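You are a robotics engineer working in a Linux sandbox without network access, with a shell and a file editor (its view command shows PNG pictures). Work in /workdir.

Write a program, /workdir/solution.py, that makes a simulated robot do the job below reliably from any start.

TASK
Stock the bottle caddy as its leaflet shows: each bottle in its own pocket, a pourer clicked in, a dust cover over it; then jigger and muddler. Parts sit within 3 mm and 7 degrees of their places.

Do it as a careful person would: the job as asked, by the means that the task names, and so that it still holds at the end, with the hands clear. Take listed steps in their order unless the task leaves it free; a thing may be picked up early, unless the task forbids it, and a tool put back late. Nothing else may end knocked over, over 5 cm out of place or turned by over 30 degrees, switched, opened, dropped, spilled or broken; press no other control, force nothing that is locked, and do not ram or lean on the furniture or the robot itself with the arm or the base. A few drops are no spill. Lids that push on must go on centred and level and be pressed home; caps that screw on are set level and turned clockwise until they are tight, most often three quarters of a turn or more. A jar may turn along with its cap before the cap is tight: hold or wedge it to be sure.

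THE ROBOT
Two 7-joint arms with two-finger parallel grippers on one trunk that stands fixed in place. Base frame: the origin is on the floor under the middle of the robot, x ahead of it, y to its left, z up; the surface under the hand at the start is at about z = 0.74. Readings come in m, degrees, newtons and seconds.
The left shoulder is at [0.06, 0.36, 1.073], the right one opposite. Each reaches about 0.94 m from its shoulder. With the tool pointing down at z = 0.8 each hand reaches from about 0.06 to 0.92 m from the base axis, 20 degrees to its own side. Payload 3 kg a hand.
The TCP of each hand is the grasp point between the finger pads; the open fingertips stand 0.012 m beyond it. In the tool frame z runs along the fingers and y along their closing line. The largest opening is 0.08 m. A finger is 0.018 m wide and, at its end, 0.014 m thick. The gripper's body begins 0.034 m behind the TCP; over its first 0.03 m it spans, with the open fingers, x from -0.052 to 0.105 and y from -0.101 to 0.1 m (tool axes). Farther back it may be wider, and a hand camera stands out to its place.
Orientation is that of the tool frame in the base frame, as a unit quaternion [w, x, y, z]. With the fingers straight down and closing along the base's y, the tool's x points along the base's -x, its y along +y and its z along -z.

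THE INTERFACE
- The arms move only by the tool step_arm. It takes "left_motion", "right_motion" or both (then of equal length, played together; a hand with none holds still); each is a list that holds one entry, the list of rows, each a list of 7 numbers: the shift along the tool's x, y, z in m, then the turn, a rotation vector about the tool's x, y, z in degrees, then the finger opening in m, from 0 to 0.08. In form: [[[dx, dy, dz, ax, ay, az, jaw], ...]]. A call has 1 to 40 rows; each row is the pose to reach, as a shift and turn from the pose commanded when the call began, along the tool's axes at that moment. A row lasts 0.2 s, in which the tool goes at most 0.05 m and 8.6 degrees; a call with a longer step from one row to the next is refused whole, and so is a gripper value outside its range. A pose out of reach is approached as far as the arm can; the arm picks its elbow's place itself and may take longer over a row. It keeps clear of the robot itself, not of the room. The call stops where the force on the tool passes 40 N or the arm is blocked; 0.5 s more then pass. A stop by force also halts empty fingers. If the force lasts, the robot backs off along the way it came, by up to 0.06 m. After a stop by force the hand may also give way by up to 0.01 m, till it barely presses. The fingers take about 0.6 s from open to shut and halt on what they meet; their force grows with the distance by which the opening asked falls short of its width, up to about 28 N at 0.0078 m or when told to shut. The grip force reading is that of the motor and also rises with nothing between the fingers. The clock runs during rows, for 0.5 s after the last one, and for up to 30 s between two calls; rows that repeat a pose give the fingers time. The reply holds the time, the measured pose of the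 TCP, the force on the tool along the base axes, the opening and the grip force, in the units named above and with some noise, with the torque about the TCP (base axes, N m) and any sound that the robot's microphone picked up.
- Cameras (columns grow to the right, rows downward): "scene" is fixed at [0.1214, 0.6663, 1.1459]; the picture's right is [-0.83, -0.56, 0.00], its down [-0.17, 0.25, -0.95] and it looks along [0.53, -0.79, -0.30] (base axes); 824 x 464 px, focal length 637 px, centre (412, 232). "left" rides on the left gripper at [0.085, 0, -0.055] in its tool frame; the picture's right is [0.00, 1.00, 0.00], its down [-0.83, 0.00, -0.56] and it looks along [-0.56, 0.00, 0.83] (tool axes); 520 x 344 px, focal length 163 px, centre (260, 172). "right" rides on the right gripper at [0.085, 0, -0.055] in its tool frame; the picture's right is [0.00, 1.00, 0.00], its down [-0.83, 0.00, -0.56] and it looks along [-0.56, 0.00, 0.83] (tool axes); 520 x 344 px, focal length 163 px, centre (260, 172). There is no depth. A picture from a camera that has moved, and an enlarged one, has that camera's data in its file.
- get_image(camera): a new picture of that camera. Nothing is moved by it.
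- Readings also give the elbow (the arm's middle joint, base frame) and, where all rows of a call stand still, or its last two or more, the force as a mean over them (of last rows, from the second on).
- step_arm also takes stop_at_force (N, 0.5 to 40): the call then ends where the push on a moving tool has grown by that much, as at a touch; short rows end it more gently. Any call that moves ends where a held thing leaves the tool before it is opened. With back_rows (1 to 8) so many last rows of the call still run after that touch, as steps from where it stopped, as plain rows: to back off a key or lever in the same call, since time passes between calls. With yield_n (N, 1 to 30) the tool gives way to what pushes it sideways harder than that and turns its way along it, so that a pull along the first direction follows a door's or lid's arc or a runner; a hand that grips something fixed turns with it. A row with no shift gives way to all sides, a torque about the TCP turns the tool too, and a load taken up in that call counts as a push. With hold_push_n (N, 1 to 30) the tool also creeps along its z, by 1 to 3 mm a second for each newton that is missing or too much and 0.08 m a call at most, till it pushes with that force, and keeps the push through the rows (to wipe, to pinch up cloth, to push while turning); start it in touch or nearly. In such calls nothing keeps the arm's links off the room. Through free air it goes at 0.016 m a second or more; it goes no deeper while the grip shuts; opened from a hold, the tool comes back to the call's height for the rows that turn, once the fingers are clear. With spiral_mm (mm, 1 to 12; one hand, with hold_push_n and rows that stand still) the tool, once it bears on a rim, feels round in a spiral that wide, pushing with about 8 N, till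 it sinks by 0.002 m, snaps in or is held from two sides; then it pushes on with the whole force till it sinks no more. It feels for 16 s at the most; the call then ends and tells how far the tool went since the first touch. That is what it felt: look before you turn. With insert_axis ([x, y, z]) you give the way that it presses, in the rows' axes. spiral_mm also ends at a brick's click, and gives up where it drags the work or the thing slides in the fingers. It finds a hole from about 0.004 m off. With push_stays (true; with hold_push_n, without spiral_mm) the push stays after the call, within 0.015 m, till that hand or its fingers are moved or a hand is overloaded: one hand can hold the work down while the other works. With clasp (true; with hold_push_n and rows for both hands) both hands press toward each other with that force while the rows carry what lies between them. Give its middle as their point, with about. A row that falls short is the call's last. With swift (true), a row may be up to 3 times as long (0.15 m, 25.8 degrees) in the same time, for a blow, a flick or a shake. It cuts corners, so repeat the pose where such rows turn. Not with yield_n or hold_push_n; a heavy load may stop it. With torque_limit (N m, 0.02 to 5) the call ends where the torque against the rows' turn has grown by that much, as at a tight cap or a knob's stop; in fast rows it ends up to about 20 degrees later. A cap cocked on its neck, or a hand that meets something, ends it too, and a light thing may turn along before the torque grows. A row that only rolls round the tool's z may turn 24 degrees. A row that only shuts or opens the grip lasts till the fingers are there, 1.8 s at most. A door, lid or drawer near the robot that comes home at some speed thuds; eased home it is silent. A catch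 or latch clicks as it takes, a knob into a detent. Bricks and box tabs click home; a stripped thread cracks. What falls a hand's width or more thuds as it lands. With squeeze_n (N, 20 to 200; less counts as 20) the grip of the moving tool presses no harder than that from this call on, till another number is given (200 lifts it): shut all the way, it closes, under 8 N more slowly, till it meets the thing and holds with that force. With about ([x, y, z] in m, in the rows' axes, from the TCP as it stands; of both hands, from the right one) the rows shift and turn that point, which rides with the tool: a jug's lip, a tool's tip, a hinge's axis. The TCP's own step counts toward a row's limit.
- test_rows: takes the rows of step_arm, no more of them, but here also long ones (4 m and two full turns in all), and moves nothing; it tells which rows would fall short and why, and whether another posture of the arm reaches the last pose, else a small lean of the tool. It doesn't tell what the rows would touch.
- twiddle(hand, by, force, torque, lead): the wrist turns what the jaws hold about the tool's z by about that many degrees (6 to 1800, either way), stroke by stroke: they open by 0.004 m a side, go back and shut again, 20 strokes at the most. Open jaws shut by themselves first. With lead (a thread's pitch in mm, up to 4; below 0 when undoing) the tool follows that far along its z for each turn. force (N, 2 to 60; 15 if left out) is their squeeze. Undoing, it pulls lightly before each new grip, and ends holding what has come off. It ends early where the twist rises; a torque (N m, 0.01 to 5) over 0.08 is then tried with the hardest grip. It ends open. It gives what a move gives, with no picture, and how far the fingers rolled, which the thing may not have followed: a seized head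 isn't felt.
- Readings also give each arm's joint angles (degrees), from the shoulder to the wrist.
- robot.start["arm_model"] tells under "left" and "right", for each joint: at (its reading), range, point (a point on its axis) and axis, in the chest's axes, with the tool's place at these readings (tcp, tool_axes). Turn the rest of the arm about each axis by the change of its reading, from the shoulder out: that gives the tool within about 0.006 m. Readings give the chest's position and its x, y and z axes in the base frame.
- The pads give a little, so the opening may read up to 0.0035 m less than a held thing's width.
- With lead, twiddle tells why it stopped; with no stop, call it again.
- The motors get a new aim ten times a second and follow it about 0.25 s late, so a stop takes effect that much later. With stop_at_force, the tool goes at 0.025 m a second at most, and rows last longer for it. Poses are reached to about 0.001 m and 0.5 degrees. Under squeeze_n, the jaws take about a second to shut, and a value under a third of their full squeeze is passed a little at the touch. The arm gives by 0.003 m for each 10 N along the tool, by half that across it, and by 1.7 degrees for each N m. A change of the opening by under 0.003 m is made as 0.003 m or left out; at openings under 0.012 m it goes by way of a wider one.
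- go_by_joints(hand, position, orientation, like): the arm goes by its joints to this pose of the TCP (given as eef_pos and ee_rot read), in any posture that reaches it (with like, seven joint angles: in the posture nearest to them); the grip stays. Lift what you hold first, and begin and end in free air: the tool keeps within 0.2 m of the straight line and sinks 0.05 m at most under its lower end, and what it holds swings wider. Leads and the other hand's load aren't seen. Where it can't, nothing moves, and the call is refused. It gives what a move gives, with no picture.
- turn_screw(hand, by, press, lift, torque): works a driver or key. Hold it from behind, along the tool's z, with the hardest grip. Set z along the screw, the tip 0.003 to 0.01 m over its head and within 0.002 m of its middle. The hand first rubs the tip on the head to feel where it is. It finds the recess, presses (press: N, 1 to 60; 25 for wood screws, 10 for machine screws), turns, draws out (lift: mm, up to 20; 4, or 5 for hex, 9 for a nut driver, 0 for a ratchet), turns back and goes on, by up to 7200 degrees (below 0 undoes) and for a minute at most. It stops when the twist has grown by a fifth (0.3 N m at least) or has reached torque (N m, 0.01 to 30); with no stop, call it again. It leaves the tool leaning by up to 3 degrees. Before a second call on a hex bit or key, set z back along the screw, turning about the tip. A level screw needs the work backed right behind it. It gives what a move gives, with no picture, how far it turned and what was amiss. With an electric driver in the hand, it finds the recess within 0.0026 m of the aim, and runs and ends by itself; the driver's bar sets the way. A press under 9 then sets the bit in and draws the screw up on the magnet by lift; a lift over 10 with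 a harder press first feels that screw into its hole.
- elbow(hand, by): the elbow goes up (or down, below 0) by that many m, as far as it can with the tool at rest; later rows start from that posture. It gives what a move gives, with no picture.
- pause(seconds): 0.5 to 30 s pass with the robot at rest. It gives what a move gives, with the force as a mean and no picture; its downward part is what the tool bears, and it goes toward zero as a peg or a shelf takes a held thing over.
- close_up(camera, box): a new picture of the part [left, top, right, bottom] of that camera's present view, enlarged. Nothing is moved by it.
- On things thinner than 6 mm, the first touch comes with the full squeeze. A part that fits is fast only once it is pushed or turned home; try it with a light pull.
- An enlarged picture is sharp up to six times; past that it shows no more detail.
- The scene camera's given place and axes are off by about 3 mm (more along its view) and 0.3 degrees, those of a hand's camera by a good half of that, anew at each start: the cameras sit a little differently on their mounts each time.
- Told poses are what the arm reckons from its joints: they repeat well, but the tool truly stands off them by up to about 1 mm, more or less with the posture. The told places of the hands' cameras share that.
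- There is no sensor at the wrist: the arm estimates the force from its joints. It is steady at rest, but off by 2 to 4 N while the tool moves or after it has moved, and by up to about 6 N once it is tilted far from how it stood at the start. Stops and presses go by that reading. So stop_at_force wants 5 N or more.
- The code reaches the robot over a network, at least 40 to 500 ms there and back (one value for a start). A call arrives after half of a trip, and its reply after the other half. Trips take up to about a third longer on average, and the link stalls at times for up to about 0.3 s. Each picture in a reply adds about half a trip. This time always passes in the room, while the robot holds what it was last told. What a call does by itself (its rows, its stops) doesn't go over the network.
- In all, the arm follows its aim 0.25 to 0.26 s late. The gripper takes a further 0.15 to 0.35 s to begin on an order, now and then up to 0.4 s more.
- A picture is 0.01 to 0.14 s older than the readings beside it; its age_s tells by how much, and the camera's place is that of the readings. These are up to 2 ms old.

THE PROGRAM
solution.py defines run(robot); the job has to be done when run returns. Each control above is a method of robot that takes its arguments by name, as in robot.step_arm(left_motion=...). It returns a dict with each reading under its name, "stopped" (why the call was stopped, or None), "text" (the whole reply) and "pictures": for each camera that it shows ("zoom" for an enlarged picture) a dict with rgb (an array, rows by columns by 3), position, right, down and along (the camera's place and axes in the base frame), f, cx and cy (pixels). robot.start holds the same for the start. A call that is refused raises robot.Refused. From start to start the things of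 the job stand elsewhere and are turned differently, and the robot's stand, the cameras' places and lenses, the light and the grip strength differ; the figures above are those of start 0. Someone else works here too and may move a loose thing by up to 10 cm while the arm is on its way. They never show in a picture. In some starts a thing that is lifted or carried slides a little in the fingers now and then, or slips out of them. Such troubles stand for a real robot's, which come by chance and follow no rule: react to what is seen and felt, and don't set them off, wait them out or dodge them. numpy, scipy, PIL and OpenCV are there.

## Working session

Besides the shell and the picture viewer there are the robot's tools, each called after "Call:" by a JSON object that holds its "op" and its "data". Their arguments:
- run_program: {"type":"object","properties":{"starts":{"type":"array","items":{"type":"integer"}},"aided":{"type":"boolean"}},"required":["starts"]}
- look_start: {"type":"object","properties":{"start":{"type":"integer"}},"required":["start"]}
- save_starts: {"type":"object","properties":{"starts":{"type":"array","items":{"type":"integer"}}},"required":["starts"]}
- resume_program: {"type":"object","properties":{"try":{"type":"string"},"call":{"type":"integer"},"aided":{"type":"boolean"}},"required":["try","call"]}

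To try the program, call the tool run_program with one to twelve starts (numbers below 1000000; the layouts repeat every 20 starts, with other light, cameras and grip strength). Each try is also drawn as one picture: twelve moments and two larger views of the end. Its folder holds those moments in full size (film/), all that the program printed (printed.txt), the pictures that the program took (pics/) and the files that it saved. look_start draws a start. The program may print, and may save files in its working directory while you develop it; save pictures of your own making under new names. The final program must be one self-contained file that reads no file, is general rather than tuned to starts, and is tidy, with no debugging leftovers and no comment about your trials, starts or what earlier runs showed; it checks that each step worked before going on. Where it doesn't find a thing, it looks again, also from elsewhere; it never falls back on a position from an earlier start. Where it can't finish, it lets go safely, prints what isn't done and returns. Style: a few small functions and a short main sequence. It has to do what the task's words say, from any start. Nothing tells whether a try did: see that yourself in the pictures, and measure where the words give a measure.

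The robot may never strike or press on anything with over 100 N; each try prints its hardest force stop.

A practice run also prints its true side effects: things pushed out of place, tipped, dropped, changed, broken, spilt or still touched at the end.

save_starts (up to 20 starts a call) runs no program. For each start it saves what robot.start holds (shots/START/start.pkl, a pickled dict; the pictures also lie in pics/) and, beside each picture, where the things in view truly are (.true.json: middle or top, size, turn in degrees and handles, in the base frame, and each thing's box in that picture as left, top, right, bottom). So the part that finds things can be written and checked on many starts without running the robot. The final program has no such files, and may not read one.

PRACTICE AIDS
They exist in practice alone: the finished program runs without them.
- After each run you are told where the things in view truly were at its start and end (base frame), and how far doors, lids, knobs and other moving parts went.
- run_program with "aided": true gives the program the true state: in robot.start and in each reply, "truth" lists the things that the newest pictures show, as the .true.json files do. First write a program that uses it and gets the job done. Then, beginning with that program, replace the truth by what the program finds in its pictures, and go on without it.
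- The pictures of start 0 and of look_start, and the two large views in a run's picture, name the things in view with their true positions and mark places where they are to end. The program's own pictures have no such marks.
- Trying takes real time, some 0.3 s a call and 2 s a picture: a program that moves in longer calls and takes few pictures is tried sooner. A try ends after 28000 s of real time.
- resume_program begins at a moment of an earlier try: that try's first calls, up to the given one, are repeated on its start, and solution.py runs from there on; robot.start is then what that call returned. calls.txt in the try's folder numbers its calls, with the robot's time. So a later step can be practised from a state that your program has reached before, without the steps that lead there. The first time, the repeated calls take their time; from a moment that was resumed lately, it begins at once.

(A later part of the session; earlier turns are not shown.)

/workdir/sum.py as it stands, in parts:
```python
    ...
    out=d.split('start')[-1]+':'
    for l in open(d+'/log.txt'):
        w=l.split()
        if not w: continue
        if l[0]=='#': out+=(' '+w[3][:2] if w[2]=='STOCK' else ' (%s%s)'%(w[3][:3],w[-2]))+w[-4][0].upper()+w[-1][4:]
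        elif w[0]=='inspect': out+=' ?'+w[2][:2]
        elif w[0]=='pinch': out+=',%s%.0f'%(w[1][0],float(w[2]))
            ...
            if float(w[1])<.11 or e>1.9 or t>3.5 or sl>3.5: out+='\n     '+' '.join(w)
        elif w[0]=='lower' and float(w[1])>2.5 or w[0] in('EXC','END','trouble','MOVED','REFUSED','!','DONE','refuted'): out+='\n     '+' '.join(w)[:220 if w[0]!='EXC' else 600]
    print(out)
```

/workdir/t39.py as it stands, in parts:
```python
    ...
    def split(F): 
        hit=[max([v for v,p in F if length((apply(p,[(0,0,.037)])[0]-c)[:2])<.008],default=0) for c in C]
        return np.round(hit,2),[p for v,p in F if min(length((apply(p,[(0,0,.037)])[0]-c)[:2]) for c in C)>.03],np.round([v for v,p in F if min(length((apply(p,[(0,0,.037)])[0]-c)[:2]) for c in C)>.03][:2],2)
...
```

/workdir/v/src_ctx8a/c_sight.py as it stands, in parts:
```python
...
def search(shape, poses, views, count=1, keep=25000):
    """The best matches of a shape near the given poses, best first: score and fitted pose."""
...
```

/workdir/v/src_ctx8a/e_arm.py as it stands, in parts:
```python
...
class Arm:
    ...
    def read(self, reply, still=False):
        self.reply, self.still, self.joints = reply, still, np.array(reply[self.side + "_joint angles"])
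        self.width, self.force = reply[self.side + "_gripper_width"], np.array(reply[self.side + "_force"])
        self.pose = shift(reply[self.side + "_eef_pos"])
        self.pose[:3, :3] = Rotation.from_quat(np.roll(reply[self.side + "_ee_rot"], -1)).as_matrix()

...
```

Call:
{"op": "run_program", "data": {"starts": [181,191,192,193,195,186], "aided": true}}

```text
start 181: the program ran to its end; ended at 7049 s after 3855 calls; force stops 0; side effects: bc pourer on the floor; picture: runs/029_start181/film.png
truly, at the start (base frame, m): bottle caddy middle [0.792, -0.16, 0.765], turned -90.0 degrees; white rum bottle middle [0.925, 0.165, 0.82], turned -104.0 degrees; dust cover middle [0.662, -0.06, 0.77], turned 165.0 degrees; cacao liqueur bottle middle [0.724, 0.059, 0.82], turned -50.0 degrees; dust cover middle [0.677, -0.147, 0.77], turned 56.0 degrees; banana liqueur bottle middle [0.595, 0.128, 0.82], turned -84.0 degrees; dust cover middle [0.627, -0.413, 0.77], turned 4.0 degrees; blue curacao bottle middle [0.62, 0.054, 0.82], turned 180.0 degrees; dust cover middle [0.598, -0.16, 0.77], turned -88.0 degrees; brass jigger middle [0.611, -0.326, 0.777], turned 26.0 degrees; beech muddler middle [0.851, -0.435, 0.817], turned -88.0 degrees; pourer middle [0.872, -0.529, 0.752], turned 85.0 degrees; pourer middle [0.664, -0.501, 0.752], turned -56.0 degrees; pourer middle [0.942, -0.412, 0.752], turned -158.0 degrees; pourer middle [0.684, -0.289, 0.752], turned -109.0 degrees; red nozzle middle [0.64, 0.51, 0.751], turned -90.0 degrees
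truly, at the end (base frame, m): bottle caddy middle [0.792, -0.16, 0.765], turned -90.0 degrees; white rum bottle middle [0.83, -0.048, 0.836], turned -149.0 degrees; dust cover middle [0.662, -0.06, 0.77], turned 165.0 degrees; cacao liqueur bottle middle [0.83, -0.123, 0.836], turned -79.0 degrees; dust cover middle [0.677, -0.147, 0.77], turned 56.0 degrees; banana liqueur bottle middle [0.83, -0.197, 0.836], turned -85.0 degrees; dust cover middle [0.627, -0.413, 0.77], turned 4.0 degrees; blue curacao bottle middle [0.83, -0.272, 0.836], turned -120.0 degrees; dust cover middle [0.598, -0.16, 0.77], turned -88.0 degrees; brass jigger middle [0.611, -0.326, 0.777], turned 26.0 degrees; beech muddler middle [0.71, 0.124, 0.808], turned -73.0 degrees; pourer middle [0.83, -0.048, 0.931], turned -89.0 degrees; pourer middle [0.83, -0.197, 0.931], turned -89.0 degrees; pourer middle [0.83, -0.123, 0.931], turned -89.0 degrees
Stopped: the pourer is gone. Not done: pourer for the curacao, cover for the rum, cover for the cacao, cover for the banana, cover for the curacao, jigger, muddler

start 191: the program ran to its end; ended at 1858 s after 1049 calls; force stops 0; side effects: none; picture: runs/029_start191/film.png
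truly, at the start (base frame, m): bottle caddy middle [0.527, -0.103, 0.765], turned -85.0 degrees; white rum bottle middle [0.404, 0.217, 0.82], turned -67.0 degrees; dust cover middle [0.412, 0.132, 0.77], turned 172.0 degrees; cacao liqueur bottle middle [0.496, 0.182, 0.82], turned -63.0 degrees; dust cover middle [0.645, -0.368, 0.77], turned 38.0 degrees; banana liqueur bottle middle [0.587, 0.136, 0.82], turned -179.0 degrees; dust cover middle [0.352, -0.134, 0.77], turned 37.0 degrees; blue curacao bottle middle [0.495, 0.104, 0.82], turned -74.0 degrees; dust cover middle [0.528, -0.465, 0.77], turned 53.0 degrees; brass jigger middle [0.388, 0.024, 0.777], turned 147.0 degrees; beech muddler middle [0.578, -0.361, 0.817], turned -86.0 degrees; pourer middle [0.323, -0.037, 0.752], turned 121.0 degrees; pourer middle [0.326, -0.313, 0.752], turned 77.0 degrees; pourer middle [0.396, -0.397, 0.752], turned 31.0 degrees; pourer middle [0.343, -0.438, 0.752], turned 101.0 degrees; pourer drying block middle [0.518, -0.365, 0.76], turned -86.0 degrees
truly, at the end (base frame, m): bottle caddy middle [0.527, -0.103, 0.765], turned -85.0 degrees; white rum bottle middle [0.556, 0.01, 0.836], turned -63.0 degrees; dust cover middle [0.562, -0.063, 0.946], turned -84.0 degrees; cacao liqueur bottle middle [0.562, -0.063, 0.836], turned -3.0 degrees; dust cover middle [0.574, -0.21, 0.946], turned -67.0 degrees; banana liqueur bottle middle [0.569, -0.137, 0.836], turned -129.0 degrees; dust cover middle [0.556, 0.011, 0.946], turned -23.0 degrees; blue curacao bottle middle [0.575, -0.21, 0.836], turned -70.0 degrees; dust cover middle [0.568, -0.138, 0.946], turned -83.0 degrees; brass jigger middle [0.476, -0.033, 0.793], turned 24.0 degrees; beech muddler middle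 [0.488, -0.18, 0.824], turned -81.0 degrees; pourer middle [0.556, 0.01, 0.931], turned -85.0 degrees; pourer middle [0.569, -0.137, 0.931], turned -85.0 degrees; pourer middle [0.562, -0.063, 0.931], turned -85.0 degrees; pourer middle [0.575, -0.21, 0.931], turned -84.0 degrees; charger sleeve middle [0.4, 0.42, 0.77], turned -90.0 degrees

start 192: the program ran to its end; ended at 1528 s after 767 calls; force stops 0; side effects: none; picture: runs/029_start192/film.png
truly, at the start (base frame, m): bottle caddy middle [0.599, -0.074, 0.765], turned -91.0 degrees; white rum bottle middle [0.701, 0.237, 0.82], turned 82.0 degrees; dust cover middle [0.439, -0.374, 0.77], turned 72.0 degrees; cacao liqueur bottle middle [0.482, 0.115, 0.82], turned 180.0 degrees; dust cover middle [0.716, -0.146, 0.77], turned 88.0 degrees; banana liqueur bottle middle [0.535, 0.241, 0.82], turned -32.0 degrees; dust cover middle [0.526, -0.462, 0.77], turned -102.0 degrees; blue curacao bottle middle [0.669, 0.149, 0.82], turned -163.0 degrees; dust cover middle [0.461, -0.153, 0.77], turned -133.0 degrees; brass jigger middle [0.456, 0.019, 0.777], turned 63.0 degrees; beech muddler middle [0.688, -0.348, 0.817], turned -86.0 degrees; pourer middle [0.674, -0.469, 0.752], turned -75.0 degrees; pourer middle [0.657, -0.266, 0.75], turned 138.0 degrees; pourer middle [0.592, -0.448, 0.752], turned 92.0 degrees; pourer middle [0.521, -0.31, 0.752], turned 66.0 degrees; pourer drying block middle [0.628, -0.352, 0.76], turned -86.0 degrees
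truly, at the end (base frame, m): bottle caddy middle [0.599, -0.074, 0.765], turned -91.0 degrees; white rum bottle middle [0.639, 0.037, 0.836], turned -40.0 degrees; dust cover middle [0.636, -0.185, 0.946], turned -18.0 degrees; cacao liqueur bottle middle [0.639, -0.037, 0.836], turned 179.0 degrees; dust cover middle [0.639, -0.037, 0.946], turned 149.0 degrees; banana liqueur bottle middle [0.637, -0.111, 0.836], turned 147.0 degrees; dust cover middle [0.637, -0.111, 0.946], turned 18.0 degrees; blue curacao bottle middle [0.636, -0.185, 0.836], turned -101.0 degrees; dust cover middle [0.639, 0.037, 0.946], turned -118.0 degrees; brass jigger middle [0.556, 0.001, 0.793], turned 71.0 degrees; beech muddler middle [0.554, -0.146, 0.824], turned -87.0 degrees; pourer middle [0.639, 0.037, 0.931], turned -89.0 degrees; pourer middle [0.639, -0.037, 0.931], turned -90.0 degrees; pourer middle [0.636, -0.185, 0.931], turned -90.0 degrees; pourer middle [0.637, -0.111, 0.931], turned -89.0 degrees; charger sleeve middle [0.5, 0.42, 0.77], turned -90.0 degrees

start 193: the program ran to its end; ended at 1266 s after 757 calls; force stops 0; side effects: none; picture: runs/029_start193/film.png
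truly, at the start (base frame, m): bottle caddy middle [0.683, -0.107, 0.765], turned -91.0 degrees; white rum bottle middle [0.617, 0.175, 0.82], turned 14.0 degrees; dust cover middle [0.563, -0.183, 0.77], turned 177.0 degrees; cacao liqueur bottle middle [0.53, 0.18, 0.82], turned -92.0 degrees; dust cover middle [0.542, -0.03, 0.77], turned -179.0 degrees; banana liqueur bottle middle [0.819, 0.202, 0.82], turned -37.0 degrees; dust cover middle [0.537, -0.424, 0.77], turned -144.0 degrees; blue curacao bottle middle [0.534, -0.108, 0.82], turned 22.0 degrees; dust cover middle [0.626, -0.483, 0.77], turned -54.0 degrees; brass jigger middle [0.538, 0.055, 0.777], turned -29.0 degrees; beech muddler middle [0.748, -0.346, 0.817], turned -90.0 degrees; pourer middle [0.462, -0.244, 0.752], turned -49.0 degrees; pourer middle [0.602, -0.294, 0.754], turned -135.0 degrees; pourer middle [0.782, -0.427, 0.75], turned -28.0 degrees; pourer middle [0.463, -0.411, 0.752], turned 88.0 degrees; cream charger middle [0.68, 0.33, 0.782], turned -90.0 degrees
truly, at the end (base frame, m): bottle caddy middle [0.683, -0.107, 0.765], turned -91.0 degrees; white rum bottle middle [0.725, 0.003, 0.836], turned -46.0 degrees; dust cover middle [0.725, 0.003, 0.946], turned 41.0 degrees; cacao liqueur bottle middle [0.721, -0.072, 0.836], turned -93.0 degrees; dust cover middle [0.721, -0.145, 0.946], turned -163.0 degrees; banana liqueur bottle middle [0.721, -0.145, 0.836], turned -83.0 degrees; dust cover middle [0.722, -0.072, 0.946], turned 156.0 degrees; blue curacao bottle middle [0.719, -0.22, 0.836], turned 21.0 degrees; dust cover middle [0.719, -0.22, 0.946], turned 156.0 degrees; brass jigger middle [0.641, -0.032, 0.793], turned -34.0 degrees; beech muddler middle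 [0.636, -0.18, 0.824], turned -136.0 degrees; pourer middle [0.725, 0.003, 0.931], turned -90.0 degrees; pourer middle [0.721, -0.072, 0.931], turned -90.0 degrees; pourer middle [0.719, -0.22, 0.931], turned -91.0 degrees

start 195: the program ran to its end; ended at 4531 s after 2438 calls; force stops 0; side effects: none; picture: runs/029_start195/film.png
truly, at the start (base frame, m): bottle caddy middle [0.551, -0.126, 0.765], turned -89.0 degrees; white rum bottle middle [0.664, 0.238, 0.82], turned 108.0 degrees; dust cover middle [0.349, 0.013, 0.77], turned 176.0 degrees; cacao liqueur bottle middle [0.365, 0.196, 0.82], turned 84.0 degrees; dust cover middle [0.399, -0.166, 0.77], turned -9.0 degrees; banana liqueur bottle middle [0.519, 0.192, 0.82], turned 160.0 degrees; dust cover middle [0.355, -0.266, 0.77], turned -42.0 degrees; blue curacao bottle middle [0.418, 0.081, 0.82], turned -124.0 degrees; dust cover middle [0.38, -0.419, 0.77], turned -125.0 degrees; brass jigger middle [0.413, -0.08, 0.777], turned -19.0 degrees; beech muddler middle [0.604, -0.365, 0.817], turned -93.0 degrees; pourer middle [0.654, -0.349, 0.752], turned 0.0 degrees; pourer middle [0.526, -0.385, 0.762], turned -109.0 degrees; pourer middle [0.676, -0.395, 0.752], turned 139.0 degrees; pourer middle [0.431, -0.244, 0.752], turned 53.0 degrees; caddy leaflet middle [0.744, -0.11, 0.873], turned -90.0 degrees
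truly, at the end (base frame, m): bottle caddy middle [0.551, -0.126, 0.765], turned -89.0 degrees; white rum bottle middle [0.588, -0.015, 0.836], turned -11.0 degrees; dust cover middle [0.349, 0.013, 0.77], turned 176.0 degrees; cacao liqueur bottle middle [0.589, -0.089, 0.836], turned 85.0 degrees; dust cover middle [0.421, 0.152, 0.77], turned -68.0 degrees; banana liqueur bottle middle [0.59, -0.163, 0.836], turned -141.0 degrees; dust cover middle [0.355, -0.266, 0.77], turned -42.0 degrees; blue curacao bottle middle [0.59, -0.236, 0.836], turned -123.0 degrees; dust cover middle [0.38, -0.419, 0.77], turned -125.0 degrees; brass jigger middle [0.413, -0.08, 0.777], turned -19.0 degrees; beech muddler middle [0.604, -0.365, 0.817], turned -92.0 degrees; pourer middle [0.654, -0.349, 0.752], turned 0.0 degrees; pourer middle [0.59, -0.163, 0.931], turned -89.0 degrees; pourer middle [0.589, -0.089, 0.931], turned -90.0 degrees; pourer middle [0.588, -0.015, 0.931], turned -89.0 degrees; charger sleeve middle [0.4, 0.42, 0.77], turned -90.0 degrees
Stopped: the pourer is gone. Not done: pourer for the curacao, cover for the rum, cover for the cacao, cover for the banana, cover for the curacao, jigger, muddler

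start 186: the program ran to its end; ended at 1929 s after 881 calls; force stops 0; side effects: none; picture: runs/029_start186/film.png
truly, at the start (base frame, m): bottle caddy middle [0.522, -0.101, 0.765], turned -93.0 degrees; white rum bottle middle [0.54, 0.169, 0.82], turned 58.0 degrees; dust cover middle [0.388, -0.18, 0.77], turned -13.0 degrees; cacao liqueur bottle middle [0.457, 0.17, 0.82], turned 62.0 degrees; dust cover middle [0.391, -0.241, 0.77], turned -110.0 degrees; banana liqueur bottle middle [0.39, 0.008, 0.82], turned 8.0 degrees; dust cover middle [0.395, -0.087, 0.77], turned -90.0 degrees; blue curacao bottle middle [0.375, 0.206, 0.82], turned 145.0 degrees; dust cover middle [0.349, -0.472, 0.77], turned 33.0 degrees; brass jigger middle [0.643, 0.18, 0.777], turned -135.0 degrees; beech muddler middle [0.595, -0.365, 0.817], turned -90.0 degrees; pourer middle [0.427, -0.41, 0.752], turned 85.0 degrees; pourer middle [0.565, -0.289, 0.752], turned -175.0 degrees; pourer middle [0.324, -0.416, 0.752], turned -22.0 degrees; pourer middle [0.61, -0.461, 0.752], turned 43.0 degrees; cream charger middle [0.53, 0.33, 0.782], turned -90.0 degrees
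truly, at the end (base frame, m): bottle caddy middle [0.522, -0.101, 0.765], turned -93.0 degrees; white rum bottle middle [0.566, 0.008, 0.836], turned 114.0 degrees; dust cover middle [0.558, -0.141, 0.946], turned -30.0 degrees; cacao liqueur bottle middle [0.562, -0.067, 0.836], turned 119.0 degrees; dust cover middle [0.554, -0.214, 0.946], turned -170.0 degrees; banana liqueur bottle middle [0.558, -0.141, 0.836], turned 65.0 degrees; dust cover middle [0.561, -0.066, 0.946], turned 0.0 degrees; blue curacao bottle middle [0.554, -0.214, 0.836], turned 142.0 degrees; dust cover middle [0.566, 0.009, 0.946], turned -177.0 degrees; brass jigger middle [0.48, -0.025, 0.793], turned -143.0 degrees; beech muddler middle [0.473, -0.173, 0.824], turned -93.0 degrees; pourer middle [0.562, -0.067, 0.931], turned -94.0 degrees; pourer middle [0.554, -0.214, 0.931], turned -93.0 degrees; pourer middle [0.566, 0.008, 0.931], turned -92.0 degrees; charger sleeve middle [0.4, 0.42, 0.77], turned -90.0 degrees; white nozzle middle [0.39, 0.495, 0.751], turned -90.0 degrees
```

```bash
cd /workdir && python3 sum.py 29 > v/s29.txt; wc v/s29.txt; cat v/s29.txt | cut -c1-220 | head -220
```

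```text
  798  5010 38272 v/s29.txt
193: ?po caR0 cuR0 ruL0 baL15 poR44
     spot 0.25 e[0.3 0.1 0.5] tilt93.8/90 yaw-50/-49
     load 0.20 e[-0.0 0.4 -0.3] tilt0.2/4 yaw-0/180 slid [0.2 0. 0.4] [-0. -0. -0.],r0,r0* poR11,r0,r0* (pouw25)R2
     spot 0.01 e[15.1 29.8 -0.3] tilt87.9/90 yaw16/90 poL15
     spot 0.36 e[-2.1 -0.4 -0.2] tilt89.6/90 yaw-2/90,r0,r0* (pouw19)R29
     spot 0.23 e[-0.9 -0.8 1.6] tilt83.4/90 yaw46/136 poL23,r0,r0* coL0
     MOVED 570 dust cover [ 0.497 -0.006 0.77 ] by 51 tilt 0
     spot 0.21 e[44.3 -23.8 -0.3] tilt0.0/0 coL0 coR0 coR15 coR15 jiR15 muR0
     END calls 757 clock 1265.8 real 1338 MB 552
195: ?po
     spot 0.04 e[190.3 215.8 13.0] tilt118.7/90 yaw102/53
     refuted pourer ?po
     spot 0.08 e[188.0 135.1 12.9] tilt122.4/90 yaw91/53
     spot 0.04 e[-4.0 230.0 18.2] tilt78.5/90 yaw-179/0
     refuted pourer ?po
     spot 0.04 e[-30.4 -29.9 -1.6] tilt105.7/90 yaw17/0
     refuted pourer ?po
     spot 0.03 e[-31.3 -18.6 -1.1] tilt98.4/90 yaw-15/-109
     refuted pourer ?po
     spot 0.03 e[-10.1 -47.8 -11.0] tilt100.1/90 yaw88/-109
     spot 0.05 e[17.6 -30.5 -0.0] tilt93.6/90 yaw171/-109
     refuted pourer ?po
     spot 0.10 e[-32.9 7.0 0.0] tilt99.2/90 yaw-97/-109
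     refuted pourer ?po
     spot 0.08 e[-124.1 -84.2 -2.0] tilt110.5/90 yaw180/53
     spot 0.09 e[-124.2 -45.8 -2.0] tilt110.2/90 yaw-180/53
     refuted pourer (pouw29)R29
     spot 0.08 e[82.9 23.8 14.9] tilt104.2/90 yaw101/53 ?po
     spot 0.03 e[-70.1 133.8 17.4] tilt84.2/90 yaw-159/0
     refuted pourer ?po
     spot 0.04 e[50.5 44.2 13.6] tilt121.5/90 yaw10/53
     refuted pourer ?po
     spot 0.05 e[93.2 52.8 14.2] tilt109.4/90 yaw-147/53
     refuted pourer ?po
     spot 0.05 e[114.7 74.1 14.1] tilt102.3/90 yaw81/53
     refuted pourer
     trouble 223 Lost('the pourer is gone') ?po
     spot 0.09 e[-29.5 117.2 12.8] tilt123.4/90 yaw-106/0
     refuted pourer ?po
     spot 0.06 e[181.3 205.3 13.4] tilt117.1/90 yaw119/53
     refuted pourer ?po
     spot 0.04 e[192.9 150.3 -1.2] tilt104.4/90 yaw148/53
     refuted pourer ?po
     spot 0.05 e[183.3 167.5 12.6] tilt121.0/90 yaw-128/53
     spot 0.11 e[183.8 185.3 14.7] tilt105.3/90 yaw103/53
     refuted pourer caR0 cuR0 baR0 ruL0 poR16,r0,r0* (pouw29)R17
     MOVED 504 pourer [ 0.672 -0.394 0.752] by 4 tilt 92
     MOVED 514 pourer [0.523 0.149 0.752] by 2 tilt 90
     spot 0.25 e[0.2 0.4 -0.5] tilt95.5/90 yaw-11/-100 poR50
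     spot 0.30 e[0.1 0.5 -0.9] tilt94.9/90 yaw-11/-100
     load 0.19 e[-0.6 1.4 0.2] tilt0.3/5 yaw150/-57 slid [ 0.1 -0.2 0.1] [ 0. 0. -0.],r0,r0*
     spout 0.12 e[-2.3 -73.1 -2.4] tilt0.0/0 yaw36/-90,l0 (pouw39+)R14
     MOVED 636 pourer [0.533 0.153 0.753] by 3 tilt 90
     MOVED 637 pourer [0.568 0.15 0.753] by 35 tilt 90
     spot 0.02 e[-35.3 4.1 -0.7] tilt89.9/90 yaw90/175 poL35
     spot 0.27 e[-0.2 -1.4 -1.3] tilt94.3/90 yaw-99/175
     load 0.25 e[0.9 -0.0 -0.8] tilt0.3/4 yaw0/3 slid [-0.1 -0.3 -0.2] [-0. 0. 0.],r0,r0* ?po
     spot 0.10 e[-162.1 -28.5 9.3] tilt97.2/90 yaw-93/0
     refuted pourer ?po
     refuted pourer (pouw39+)R60
     spot 0.07 e[-124.0 133.1 13.5] tilt119.2/90 yaw161/0 ?po
     spot 0.03 e[2.2 176.8 6.6] tilt120.0/90 yaw6/0
     refuted pourer ?po
     spot 0.03 e[-73.8 -23.3 -165.1] tilt123.8/0 yaw-135/-89
     refuted pourer ?po
     spot 0.01 e[-97.7 -6.7 -159.9] tilt73.5/0 yaw88/-89
     refuted pourer ?po
     spot 0.03 e[-127.9 -13.8 -177.9] tilt85.4/0 yaw-177/-89
     refuted pourer
     trouble 837 Lost('the pourer is gone') ?po
     spot 0.03 e[-111.5 -41.1 -179.3] tilt98.5/0 yaw0/-89
     refuted pourer ?po
     spot 0.04 e[-100.1 -19.2 -162.8] tilt91.1/0 yaw-77/-89
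     refuted pourer ?po
     spot 0.06 e[-127.0 19.9 7.5] tilt114.2/90 yaw-15/0
     refuted pourer ?po
     spot 0.06 e[-125.6 -54.9 6.7] tilt116.7/90 yaw32/0
     refuted pourer (pouw39)R49
     spot 0.06 e[-132.6 119.8 15.0] tilt105.7/90 yaw121/0 ?po
     spot 0.05 e[-113.4 -38.0 -164.1] tilt106.8/0 yaw10/-89
     refuted pourer ?po
     spot 0.04 e[-66.3 -27.4 -163.9] tilt101.2/0 yaw-154/-89
     refuted pourer ?po
     spot 0.03 e[-100.1 -15.7 -161.3] tilt80.3/0 yaw99/-89
     refuted pourer
     trouble 1001 Lost('the pourer is gone') ?po
     spot 0.02 e[-46.1 154.9 19.1] tilt71.5/90 yaw-13/0
     refuted pourer ?po
     spot 0.03 e[-105.0 -10.7 -164.0] tilt102.9/0 yaw-49/-89
     spot 0.06 e[-102.0 -9.1 -164.4] tilt102.3/0 yaw-58/-89
     refuted pourer ?po
     spot 0.06 e[-106.4 -8.1 10.4] tilt90.9/90 yaw103/0
     refuted pourer ?po
     spot 0.03 e[-41.6 10.4 -163.4] tilt99.4/0 yaw-87/-89
     refuted pourer ?po
     spot 0.06 e[-170.3 -14.0 12.1] tilt77.8/90 yaw108/0
     spot 0.10 e[-153.6 -32.4 7.5] tilt108.1/90 yaw-151/0
     refuted pourer (pouw39)R35
     spot 0.09 e[-131.9 119.1 16.1] tilt92.9/90 yaw136/0 ?po
     spot 0.03 e[-64.6 -30.1 -164.4] tilt108.5/0 yaw-146/-89
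     refuted pourer ?po
     spot 0.02 e[-123.9 -23.9 -161.3] tilt74.7/0 yaw-176/-89
     refuted pourer ?po
     spot 0.04 e[-98.5 -15.2 -162.2] tilt82.9/0 yaw105/-89
     refuted pourer ?po
     spot 0.05 e[-128.0 -0.2 -179.1] tilt98.5/0 yaw-0/-89
     refuted pourer
     trouble 1181 Lost('the pourer is gone') ?po
     spot 0.02 e[-47.8 155.3 18.7] tilt72.8/90 yaw-13/0
     spot 0.06 e[-75.8 138.2 17.4] tilt87.1/90 yaw-131/0
     refuted pourer ?po
     spot 0.05 e[-105.0 -10.2 8.3] tilt110.8/90 yaw92/0
     refuted pourer ?po
     spot 0.04 e[-29.7 -21.2 -160.7] tilt77.9/0 yaw-75/-89
     refuted pourer ?po
     spot 0.09 e[-47.6 -12.0 -163.1] tilt96.1/0 yaw-1/-89
     refuted pourer ?po
     spot 0.08 e[-347.3 20.8 -2.0] tilt110.3/90 yaw-180/0
     refuted pourer ?po
     spot 0.05 e[-176.8 -18.3 10.4] tilt92.5/90 yaw-58/0
     refuted pourer (covw32)L0
     MOVED 1341 dust cover [0.421 0.152 0.77 ] by 157 tilt 0 (pouw39)R35
     spot 0.07 e[-133.1 115.6 16.5] tilt92.8/90 yaw142/0 ?po
     spot 0.08 e[-45.5 -17.2 -162.8] tilt87.9/0 yaw-177/-89
     refuted pourer ?po
     spot 0.02 e[-118.7 -34.8 -161.5] tilt74.8/0 yaw176/-89
     refuted pourer ?po
     spot 0.04 e[-106.6 4.1 -163.2] tilt98.7/0 yaw-73/-89
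     refuted pourer ?po
     spot 0.05 e[-143.9 -3.4 8.9] tilt110.9/90 yaw121/0
     refuted pourer
     trouble 1410 Lost('the pourer is gone') ?po
     spot 0.04 e[-96.3 -27.8 -160.7] tilt76.1/0 yaw135/-89
     refuted pourer ?po
     spot 0.08 e[-122.3 31.1 7.5] tilt110.7/90 yaw-40/0
     refuted pourer ?po
     spot 0.09 e[-49.2 -12.1 -164.8] tilt107.3/0 yaw3/-89
     refuted pourer ?po
     spot 0.06 e[-31.7 -9.7 -164.8] tilt103.5/0 yaw102/-89
     refuted pourer ?po
     spot 0.06 e[-170.8 -13.5 12.2] tilt76.1/90 yaw107/0
     refuted pourer (pouw39)R18
     spot 0.05 e[-133.9 117.2 17.2] tilt88.6/90 yaw-43/0 ?po
     spot 0.05 e[-146.4 -1.0 6.9] tilt122.8/90 yaw120/0
     refuted pourer ?po
     spot 0.06 e[-115.3 -37.4 -163.9] tilt104.6/0 yaw0/-89
     refuted pourer ?po
     spot 0.06 e[-106.5 -16.2 -160.9] tilt80.3/0 yaw125/-89
     refuted pourer ?po
     spot 0.04 e[-62.9 -31.3 -164.9] tilt108.1/0 yaw-153/-89
     refuted pourer
     trouble 1589 Lost('the pourer is gone') ?po
     spot 0.12 e[-49.2 -16.4 -165.3] tilt106.1/0 yaw-0/-89
     spot 0.12 e[-49.4 -6.2 -165.1] tilt106.4/0 yaw1/-89
     refuted pourer ?po
     spot 0.06 e[-126.2 -55.0 7.3] tilt116.6/90 yaw30/0
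     refuted pourer ?po
     spot 0.04 e[-146.6 -3.0 8.0] tilt107.4/90 yaw122/0
     refuted pourer ?po
     spot 0.06 e[-346.9 21.2 -1.4] tilt110.4/90 yaw-179/0
     refuted pourer (pouw39)R27
     trouble 1701 Trouble('no free way for the right arm') ?po
     spot 0.03 e[-134.2 118.8 16.4] tilt89.4/90 yaw-67/0
     spot 0.08 e[-114.7 128.9 13.0] tilt112.9/90 yaw2/0
     refuted pourer ?po
     spot 0.04 e[-104.7 -7.3 7.3] tilt121.1/90 yaw92/0
     refuted pourer ?po
     spot 0.04 e[-110.5 -33.4 -180.6] tilt106.1/0 yaw-0/-89
     refuted pourer ?po
     spot 0.03 e[-33.7 -14.9 -162.8] tilt107.0/0 yaw106/-89
     refuted pourer ?po
     spot 0.05 e[-155.2 -34.8 7.2] tilt129.0/90 yaw-162/0
     refuted pourer ?po
     spot 0.04 e[-351.7 -30.7 1.6] tilt78.7/90 yaw11/0
     refuted pourer ?po
     spot 0.06 e[-340.6 -49.4 0.3] tilt90.0/90 yaw21/0
     refuted pourer (pouw39)L18
     spot 0.07 e[-137.7 121.9 14.0] tilt118.2/90 yaw106/0 ?po
     spot 0.03 e[-68.3 -26.9 -165.3] tilt123.2/0 yaw-140/-89
     spot 0.08 e[-98.1 -16.2 -164.4] tilt111.3/0 yaw-61/-89
     refuted pourer ?po
     spot 0.03 e[-95.2 -16.3 -161.3] tilt75.9/0 yaw89/-89
     refuted pourer ?po
     spot 0.05 e[-78.7 -37.9 -161.8] tilt80.2/0 yaw-43/-89
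     spot 0.13 e[-107.7 112.3 16.7] tilt83.5/90 yaw-180/0
     trouble 1886 Lost('no way to take the pourer') ?po
     spot 0.07 e[-108.5 112.6 16.2] tilt79.5/90 yaw-177/0
     refuted pourer ?po
     spot 0.05 e[-124.9 -59.3 10.3] tilt91.1/90 yaw46/0
     refuted pourer ?po
     spot 0.07 e[-125.6 24.3 7.0] tilt113.8/90 yaw-23/0
     refuted pourer ?po
     spot 0.09 e[-161.2 -28.7 10.3] tilt98.7/90 yaw-97/0
     refuted pourer ?po
     spot 0.07 e[-135.3 -55.5 7.2] tilt117.4/90 yaw-9/0
     refuted pourer (pouw39)R38
     spot 0.06 e[-137.7 121.0 14.4] tilt108.6/90 yaw108/0 ?po
     spot 0.04 e[-114.2 -35.8 -163.6] tilt103.9/0 yaw5/-89
     refuted pourer ?po
     spot 0.04 e[-63.5 -22.5 -163.5] tilt100.1/0 yaw-141/-89
     refuted pourer ?po
     spot 0.03 e[-101.6 -16.1 -163.6] tilt98.0/0 yaw-79/-89
     refuted pourer ?po
     spot 0.07 e[-102.9 -47.8 -178.3] tilt90.1/0 yaw63/-89
     refuted pourer
     trouble 2071 Lost('the pourer is gone') ?po
     spot 0.03 e[-108.0 -42.4 -182.5] tilt124.0/0 yaw3/-89
     refuted pourer ?po
     spot 0.04 e[-103.1 -10.2 8.6] tilt101.2/90 yaw92/0
     refuted pourer ?po
     spot 0.06 e[-100.0 -56.2 -163.5] tilt99.9/0 yaw69/-89
     spot 0.09 e[-124.8 -62.2 -176.5] tilt82.5/0 yaw-180/-89
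     refuted pourer ?po
     spot 0.05 e[-121.1 -62.8 7.2] tilt121.0/90 yaw42/0
     refuted pourer (pouw39)R55
     spot 0.07 e[-138.8 116.4 14.4] tilt106.3/90 yaw105/0 ?po
     spot 0.04 e[-114.9 -35.0 -163.2] tilt102.0/0 yaw4/-89
     refuted pourer ?po
     spot 0.03 e[-69.7 -28.3 -161.8] tilt83.6/0 yaw31/-89
     refuted pourer ?po
```

```bash
cd /workdir && python3 - <<'E'
import re
s=open('sum.py').read()
s=s.replace("elif w[0]=='inspect': out+=' ?'+w[2][:2]","elif w[0]=='inspect': out+=' ?'+w[2][:2]; quiet=True\n        elif w[0]=='refuted': out+='-'\n        elif w[0]=='spot' and quiet: out+='%d'%(100*float(w[1]))+('' if max(abs(float(x)) for x in (re.search(r'e\\[(.*?)\\]',l) or [0,'0'])[1].split())<5 else 'x')+'/'")
s=s.replace("        if l[0]=='#':","        if w[0] in('closed','lower') or l[0]=='#': quiet=False\n        if l[0]=='#':").replace("    for l in open","    quiet=False\n    for l in open").replace(",'refuted')",")")
open('sum.py','w').write(s)
E
python3 sum.py 29 > v/s29.txt; wc v/s29.txt; awk '/^195:/{p=0} /^(181|191|192|186):/{p=1} p' v/s29.txt | cut -c1-260 | head -150
```

```text
  201  2194 15011 v/s29.txt
181: ?mu8x/10x/- ?po7x/- ?mu12x/35x/ ?po23/23/ baR15 cuR0
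     load 0.34 e[-0.0 2.8 0.1] tilt0.0/0 slid [-0.1 0.2 -0.3] [ 0. 0. -0.]
     spot 0.35 e[0.0 2.1 0.6] tilt0.1/0 caR15 ruL45 poR16
     spot 0.22 e[-0.7 0.7 -0.2] tilt96.9/90 yaw-53/-56
     load 0.25 e[-0.9 -0.1 -1.2] tilt0.2/6 yaw-15/163 slid [-0.1 0.1 0.3] [-0. -0. -0.],r30,r45* poR30
     MOVED 317 pourer [ 0.685 -0.29 0.753] by 2 tilt 90
     load 0.25 e[-1.5 0.2 -0.1] tilt0.1/4 yaw45/-135 slid [-0. 0.2 0.4] [-0. -0. 0.]
     lower 10.6 F [-1. 2. 2.] stop
     load 0.21 e[-0.5 1.3 0.3] tilt12.4/16 yaw45/-135 slid [-1.1 0.2 1.2] [ -0. -12. -0.]
     trouble 331 Trouble('the pourer hangs askew')
     MOVED 339 pourer [ 0.685 -0.286 0.753] by 3 tilt 90 ?po19/18/ ?mu13x/11x/- ?po23/22/ ?mu8x/- ?mu8x/- ?mu9x/11x/- ?mu13x/- poR16
     spot 0.23 e[-1.4 0.9 -0.3] tilt95.0/90 yaw-105/162
     load 0.23 e[-1.0 0.7 -0.6] tilt0.1/5 yaw-15/159 slid [-0.1 0. 0.3] [ 0. -0. -0.]
     lower 7.9 F [-3. -1. 2.] stop
     load 0.11 e[2.3 -0.7 2.4] tilt23.9/42 yaw-15/153 slid [-2.5 -0. 1.3] [ -0. -23.1 -0. ]
     trouble 474 Trouble('the pourer hangs askew')
     lower 3.6 F [-1. 4. 7.]
     MOVED 483 pourer [ 0.683 -0.278 0.753] by 4 tilt 90
     MOVED 484 pourer [ 0.649 -0.267 0.753] by 36 tilt 90
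     spot 0.02 e[23.6 -6.3 -2.0] tilt109.3/90 yaw-110/-18 ?mu4x/- ?mu3x/8x/- ?mu8x/12x/- ?mu13x/17x/- ?po23/23/ poR32
     spot 0.25 e[-0.6 1.7 -1.1] tilt94.8/90 yaw-108/-18
     load 0.25 e[-0.9 1.3 -0.1] tilt0.2/5 yaw45/38 slid [-0.2 0.3 -0.2] [-0. 0. -0.]
     recaddy 0.25 e[0.3 2.0 0.0] tilt0.0/0,r15,r45,r30* (mudw22)R30
     MOVED 688 beech muddler [0.769 0.123 0.808] by 564 tilt 0 (pouw25++)R15
     spot 0.30 e[-0.2 1.5 0.2] tilt95.7/90 yaw85/85
     spot 0.31 e[-0.6 0.6 0.4] tilt94.5/90 yaw40/-47 poR34
     spot 0.28 e[-1.1 -0.6 0.3] tilt93.7/90 yaw37/-47
     MOVED 735 pourer [0.65 0.082 0.753] by 2 tilt 90
     load 0.24 e[-1.3 -0.2 -0.6] tilt0.1/4 yaw45/-135 slid [-0.2 0.1 0.2] [-0. -0. 0.]
     lower 10.5 F [-0. 0. 3.] stop
     load 0.22 e[-1.3 0.6 -1.1] tilt0.2/8 yaw45/-135 slid [-0. 0.2 0.2] [0. 0. 0.]
     lower 10.0 F [-2. -1. 4.] stop
     load 0.19 e[-2.1 -0.1 0.3] tilt22.1/21 yaw46/-135 slid [ 0. 0. -0.1] [ 0. -21.5 0. ]
     trouble 758 Trouble('the pourer hangs askew')
     ! 762 go_by_joints stopped (right hand): the held thing left the tool; the commanded pose is now the measured one heard: thud
     MOVED 762 pourer [ 0.415 -0.159 0.565] by 319 tilt 94
     trouble 762 Trouble('the right arm was stopped on its way: stopped (right hand): the held thing left the tool; the commanded pose is now the measured one')
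     ! 763 pause heard: thud
     MOVED 763 pourer [-0.059 -0.376 0.013] by 759 tilt 89
     MOVED 764 pourer [-0.072 -0.343 0.013] by 35 tilt 90
     MOVED 765 pourer [-0.071 -0.346 0.013] by 3 tilt 90 ?po1x/- ?po4x/- ?po5x/8x/- ?po4x/- (pouw30)R25
     spot 0.23 e[-2.7 0.2 -1.0] tilt93.0/90 yaw-157/-158
     MOVED 864 pourer [ 0.944 -0.419 0.751] by 7 tilt 101
     lower 7.6 F [-1. 0. 2.] stop
     MOVED 877 pourer [0.657 0.087 0.753] by 2 tilt 90
     MOVED 878 pourer [0.691 0.102 0.753] by 37 tilt 90
     spot 0.02 e[-45.2 -12.2 1.2] tilt75.2/90 yaw119/-157 ?po4x/- ?po2x/- (pouw29)R44
     spot 0.31 e[-2.0 0.4 -0.8] tilt93.8/90 yaw-66/-157
     MOVED 921 pourer [0.689 0.098 0.754] by 5 tilt 85
     spot 0.29 e[-1.2 -0.3 -1.1] tilt94.0/90 yaw-39/-128 poR49,r0,r0* ?po7x/- ?po7x/- ?po4x/- ?po7x/- ?po4x/- ?po3x/9x/- ?po4x/- ?po8x/- ?po5x/10x/- ?po2x/10x/- ?po4x/- ?po12x/ (pouw25)R4
     spot 0.06 e[-32.9 -270.5 -172.3] tilt126.0/0 yaw126/-89 ?po5x/- ?po8x/- ?po6x/- ?po4x/-
     trouble 1237 Lost('the pourer is gone') ?po2x/- ?po10x/- ?po4x/- ?po4x/- ?po4x/- ?po8x/- ?po2x/- ?po7x/- ?po4x/- ?po11x/- ?po8x/- ?po8x/- ?po4x/- ?po3x/- ?po7x/- ?po3x/12x/- ?po5x/- ?po7x/- ?po8x/- ?po7x/- ?po5x/- (mudw22)L0
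     MOVED 1606 beech muddler [0.71 0.124 0.808] by 59 tilt 0 (pouw29+)R36
     spot 0.04 e[-37.7 27.3 -168.1] tilt127.3/0 yaw-3/-89 ?po2x/-
     trouble 1643 Lost('the pourer is gone') ?po3x/- ?po4x/- ?po10x/- ?po6x/- ?po5x/- ?po- ?po6x/- ?po4x/6x/- ?po4x/9x/- ?po8x/- ?po5x/9x/- ?po6x/- ?po3x/- ?po2x/- ?po15x/ (pouw30++)R19
     spot 0.05 e[-28.4 -268.1 -171.2] tilt144.5/0 yaw137/-89 ?po4x/- ?po5x/- ?po6x/- ?po9x/-
     trouble 1964 Lost('the pourer is gone') ?po6x/6x/- ?po6x/- ?po8x/- ?po5x/- ?po4x/- ?po9x/- ?po4x/- ?po4x/8x/- ?po3x/- ?po3x/- ?po4x/- ?po5x/- ?po3x/- ?po5x/- ?po19x/ (pouw19)R18
     spot 0.10 e[-26.6 -275.4 -173.4] tilt169.4/0 yaw137/-89 ?po7x/- ?po8x/- ?po7x/- ?po6x/-
     trouble 2277 Lost('the pourer is gone') ?po4x/3x/- ?po3x/- ?po3x/- ?po4x/6x/- ?po4x/5x/- ?po8x/- ?po3x/- ?po5x/10x/- ?po4x/- ?po2x/- ?po3x/- ?po11x/- ?po8x/- ?po6x/- ?po8x/- ?po12x/13x/ (pouw9)R22
     spot 0.03 e[-48.9 -85.3 -164.0] tilt105.2/0 yaw-12/-89 ?po7x/- ?po6x/- ?po6x/- ?po3x/-
     trouble 2607 Lost('the pourer is gone') ?po6x/8x/- ?po7x/- ?po4x/- ?po8x/- ?po4x/- ?po4x/- ?po4x/5x/- ?po6x/- ?po4x/- ?po14x/ (pouw30++)R14
     spot 0.06 e[-30.9 -267.6 -171.9] tilt138.1/0 yaw142/-89 ?po4x/- ?po2x/- ?po3x/- ?po5x/-
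     trouble 2885 Lost('the pourer is gone') ?po5x/- ?po8x/- ?po6x/- ?po4x/6x/- ?po4x/- ?po7x/- ?po6x/10x/- ?po4x/- ?po2x/- ?po5x/- ?po13x/ (pouw19++)R17
     spot 0.20 e[-29.4 -272.7 -175.8] tilt153.8/0 yaw138/-89
     lower 36.8 F [2. 1. 2.]
     trouble 3121 Lost('the fingers did not get hold of the pourer') (pouw25)R15
     spot 0.08 e[-26.7 -275.2 -176.1] tilt155.6/0 yaw130/-89 ?po7x/- ?po7x/- ?po6x/-
     trouble 3219 Lost('the pourer is gone') ?po3x/- ?po5x/- ?po2x/11x/- ?po8x/- ?po6x/- ?po- ?po6x/- ?po4x/- ?po4x/- ?po8x/- ?po3x/- ?po7x/- ?po4x/- ?po4x/- ?po6x/- ?po5x/10x/- ?po5x/7x/- ?po22x/ (pouw25)R16
     spot 0.09 e[-26.1 -274.2 -175.1] tilt160.0/0 yaw139/-89 ?po8x/- ?po7x/-
     trouble 3531 Lost('the pourer is gone') ?po5x/- ?po2x/- ?po3x/- ?po2x/- ?po10x/- ?po5x/12x/- ?po2x/- ?po3x/4x/- ?po6x/6x/- ?po3x/- ?po5x/- ?po4x/- ?po2x/- ?po3x/- ?po13x/ (pouw29++)R11
     spot 0.06 e[-32.7 -269.4 -173.6] tilt124.2/0 yaw110/-89 ?po9x/- ?po9x/- ?po6x/- ?po5x/-
     trouble 3851 Lost('the pourer is gone')
     END calls 3855 clock 7049.2 real 6756 MB 544
186: cuR0 baR0 caR0 ruR0 (pouw29)R0
     spot 0.29 e[0.6 0.5 0.9] tilt94.2/90 yaw42/43
     MOVED 198 pourer [ 0.613 -0.461 0.753] by 3 tilt 90
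     lower 2.9 F [-0. -1. 5.]
     MOVED 207 pourer [0.42 0.176 0.753] by 2 tilt 90
     MOVED 208 pourer [0.415 0.22 0.753] by 44 tilt 90
     MOVED 210 pourer [0.416 0.214 0.753] by 6 tilt 90
     spot 0.00 e[1.9 -34.0 1.6] tilt73.7/90 yaw-17/-83 (pouw39)R46
     spot 0.26 e[-0.9 -0.7 -0.4] tilt94.7/90 yaw-176/-83 poL48
     spot 0.25 e[-0.6 -0.1 0.0] tilt93.6/90 yaw91/-179
     load 0.22 e[0.5 1.6 -0.8] tilt0.3/4 yaw-135/-137 slid [-0.1 -0.6 -0.3] [-0. 0. -0.],r0,r0* (pouw39+)R8 poR48
     spot 0.26 e[-0.8 -0.4 -0.2] tilt94.9/90 yaw178/88
     load 0.20 e[-0.5 0.1 0.3] tilt0.2/5 yaw150/-39 slid [-0.2 -0. -0.3] [-0. -0. 0.],r0,r0* (pouw39+)R12
     spot 0.22 e[-1.5 0.3 -0.1] tilt94.8/90 yaw-174/-175
     MOVED 432 pourer [ 0.563 -0.272 0.753] by 17 tilt 90
     MOVED 433 pourer [ 0.563 -0.268 0.753] by 4 tilt 90
     trouble 435 Lost('the fingers did not get hold of the pourer') ?po2x/22/ (covw32)R60
     MOVED 514 dust cover [0.421 0.172 0.77 ] by 260 tilt 0 (pouw25)R29 poL31
     spot 0.32 e[-0.0 0.2 -0.3] tilt94.0/90 yaw3/89
     MOVED 562 pourer [0.52 0.154 0.752] by 2 tilt 90
     load 0.24 e[-0.5 -0.1 -1.8] tilt0.1/4 yaw0/-173 slid [ 0.2 -0.9 0.5] [-0. 0. -0.],r0,r0* (pouw39++)R20
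     spot 0.25 e[-1.2 -0.7 0.3] tilt94.4/90 yaw-178/94
     MOVED 646 pourer [0.511 0.145 0.753] by 6 tilt 90
     MOVED 647 pourer [0.509 0.143 0.753] by 3 tilt 90
     spot 0.22 e[1.4 -0.2 -0.6] tilt94.0/90 yaw-43/-132 poR19
     spot 0.24 e[0.7 -0.3 -0.6] tilt95.2/90 yaw-40/-132
     load 0.23 e[-0.4 0.8 -0.3] tilt0.3/5 yaw120/123 slid [ 0.3 -0.2 0.4] [0. 0. 0.],r0,r0* coR0 coL0 coL0 coR15 jiR15 muR0
     END calls 881 clock 1929.0 real 1962 MB 540
191: ruR0 cuR0 caR0 baR0 (pouw29)L16
     spot 0.28 e[-0.0 1.4 -0.7] tilt95.0/90 yaw118/121
     MOVED 199 pourer [ 0.319 -0.035 0.753] by 5 tilt 90
     spot 0.28 e[-1.8 0.7 0.0] tilt95.0/90 yaw169/82 poL35
     spot 0.28 e[-1.1 0.5 0.3] tilt93.9/90 yaw168/82
     load 0.24 e[-0.7 1.4 -1.0] tilt0.2/4 yaw-120/33 slid [-0.1 -0.7 -0. ] [ 0. -0. -0.]
     lower 10.1 F [ 3. -3. -1.] stop
     load 0.19 e[-0.6 1.1 -0.9] tilt0.4/7 yaw-120/32 slid [-0.2 -0. -0.2] [ 0. -0. 0.]
     lower 9.3 F [1. 1. 2.] stop
     load 0.15 e[0.2 1.4 -1.0] tilt11.0/14 yaw-120/32 slid [ 0.1 0.3 -0.1] [ -0. -10.6 -0. ]
     lower 9.4 F [4. 0. 2.] stop
     trouble 252 Trouble('the pourer does not go into its place')
     MOVED 262 pourer [0.53 0.181 0.752] by 3 tilt 90
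     spot 0.29 e[-0.6 0.0 0.2] tilt93.8/90 yaw168/82 ?co45/45/ poL32
     spot 0.29 e[-0.5 -0.1 -0.5] tilt94.7/90 yaw169/82
     load 0.25 e[-0.8 -0.4 -0.4] tilt0.1/5 yaw-120/-3 slid [ 0. -0.5 0.1] [ 0. 0. -0.],r0,r0* (pouw25)R17
     MOVED 415 pourer [0.555 0.137 0.753] by 45 tilt 90
     MOVED 417 pourer [0.551 0.142 0.753] by 6 tilt 90
     spot 0.01 e[-24.9 19.6 -0.6] tilt90.5/90 yaw-120/135 poL18
     MOVED 447 pourer [0.55 0.143 0.752] by 2 tilt 90,r0,r0* (pouw39)R45
     spot 0.25 e[0.7 0.3 -0.9] tilt94.9/90 yaw79/77
     MOVED 535 pourer [0.552 0.203 0.753] by 31 tilt 90
     MOVED 537 pourer [0.55 0.202 0.753] by 2 tilt 90
     spot 0.01 e[-23.5 -39.4 -2.1] tilt104.5/90 yaw-62/-136 poL17,r0,r0* (pouw39)R31
     MOVED 651 pourer [0.521 0.177 0.752] by 2 tilt 90 poR31
     spot 0.28 e[0.2 -0.5 -0.4] tilt95.1/90 yaw3/91
     load 0.27 e[0.8 1.2 -0.4] tilt0.2/5 yaw60/-93 slid [-0.2 -0.2 -0.1] [-0. 0. 0.]
     lower 10.0 F [-1. 2. 0.] stop
     load 0.15 e[1.3 1.7 -0.0] tilt0.7/11 yaw60/-92 slid [-0.5 0.2 -0.6] [0. 0. 0.]
     lower 9.8 F [-1. 2. -1.] stop
     load 0.13 e[0.4 -0.5 0.2] tilt18.4/20 yaw60/-91 slid [0.1 0.3 0. ] [ 0. -18.7 0. ]
     trouble 693 Trouble('the pourer hangs askew')
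     MOVED 703 pourer [0.515 0.198 0.753] by 15 tilt 90
     MOVED 704 pourer [0.515 0.212 0.753] by 14 tilt 90
     spot 0.03 e[1.3 -24.7 -3.0] tilt109.8/90 yaw-2/-88 ?co46/46/ (pouw39)L30
     MOVED 784 pourer [0.569 0.242 0.753] by 43 tilt 90
     spot 0.13 e[-53.2 -31.0 0.8] tilt87.2/90 yaw180/139 poL45
     spot 0.29 e[0.3 1.2 -0.6] tilt94.1/90 yaw52/139
     load 0.24 e[1.4 0.1 -1.0] tilt0.2/4 yaw-0/-4 slid [-0.1 -0.5 -0.4] [ 0. -0. 0.],r0,r0* coL0 coR0 coR0 coR15 jiR15 muR0
     END calls 1049 clock 1857.8 real 1957 MB 539
192: (covw32)R0
     MOVED 101 dust cover [0.58 0.153 0.77 ] by 328 tilt 0 caR0 baL0 cuR15 ruL0
     load 0.27 e[0.6 -0.6 -0.7] tilt0.2/0 slid [ 0.9 -0.1 5.5] [-0. -0. 0.] poR15,r0,r0* (pouw25)R1
     spot 0.27 e[-0.3 -1.4 2.0] tilt108.4/106 yaw-104/138
     lower 3.0 F [-4. -1. 7.]
     spot 0.26 e[-1.3 -1.2 1.3] tilt94.1/90 yaw-135/135 poL19,r0,r0* (pouw39)R29
     spot 0.33 e[-0.4 0.6 0.1] tilt93.6/90 yaw68/66
     MOVED 415 pourer [0.481 0.149 0.753] by 2 tilt 90
     spot 0.28 e[1.0 1.5 -1.0] tilt93.7/90 yaw51/-41 poL34
```

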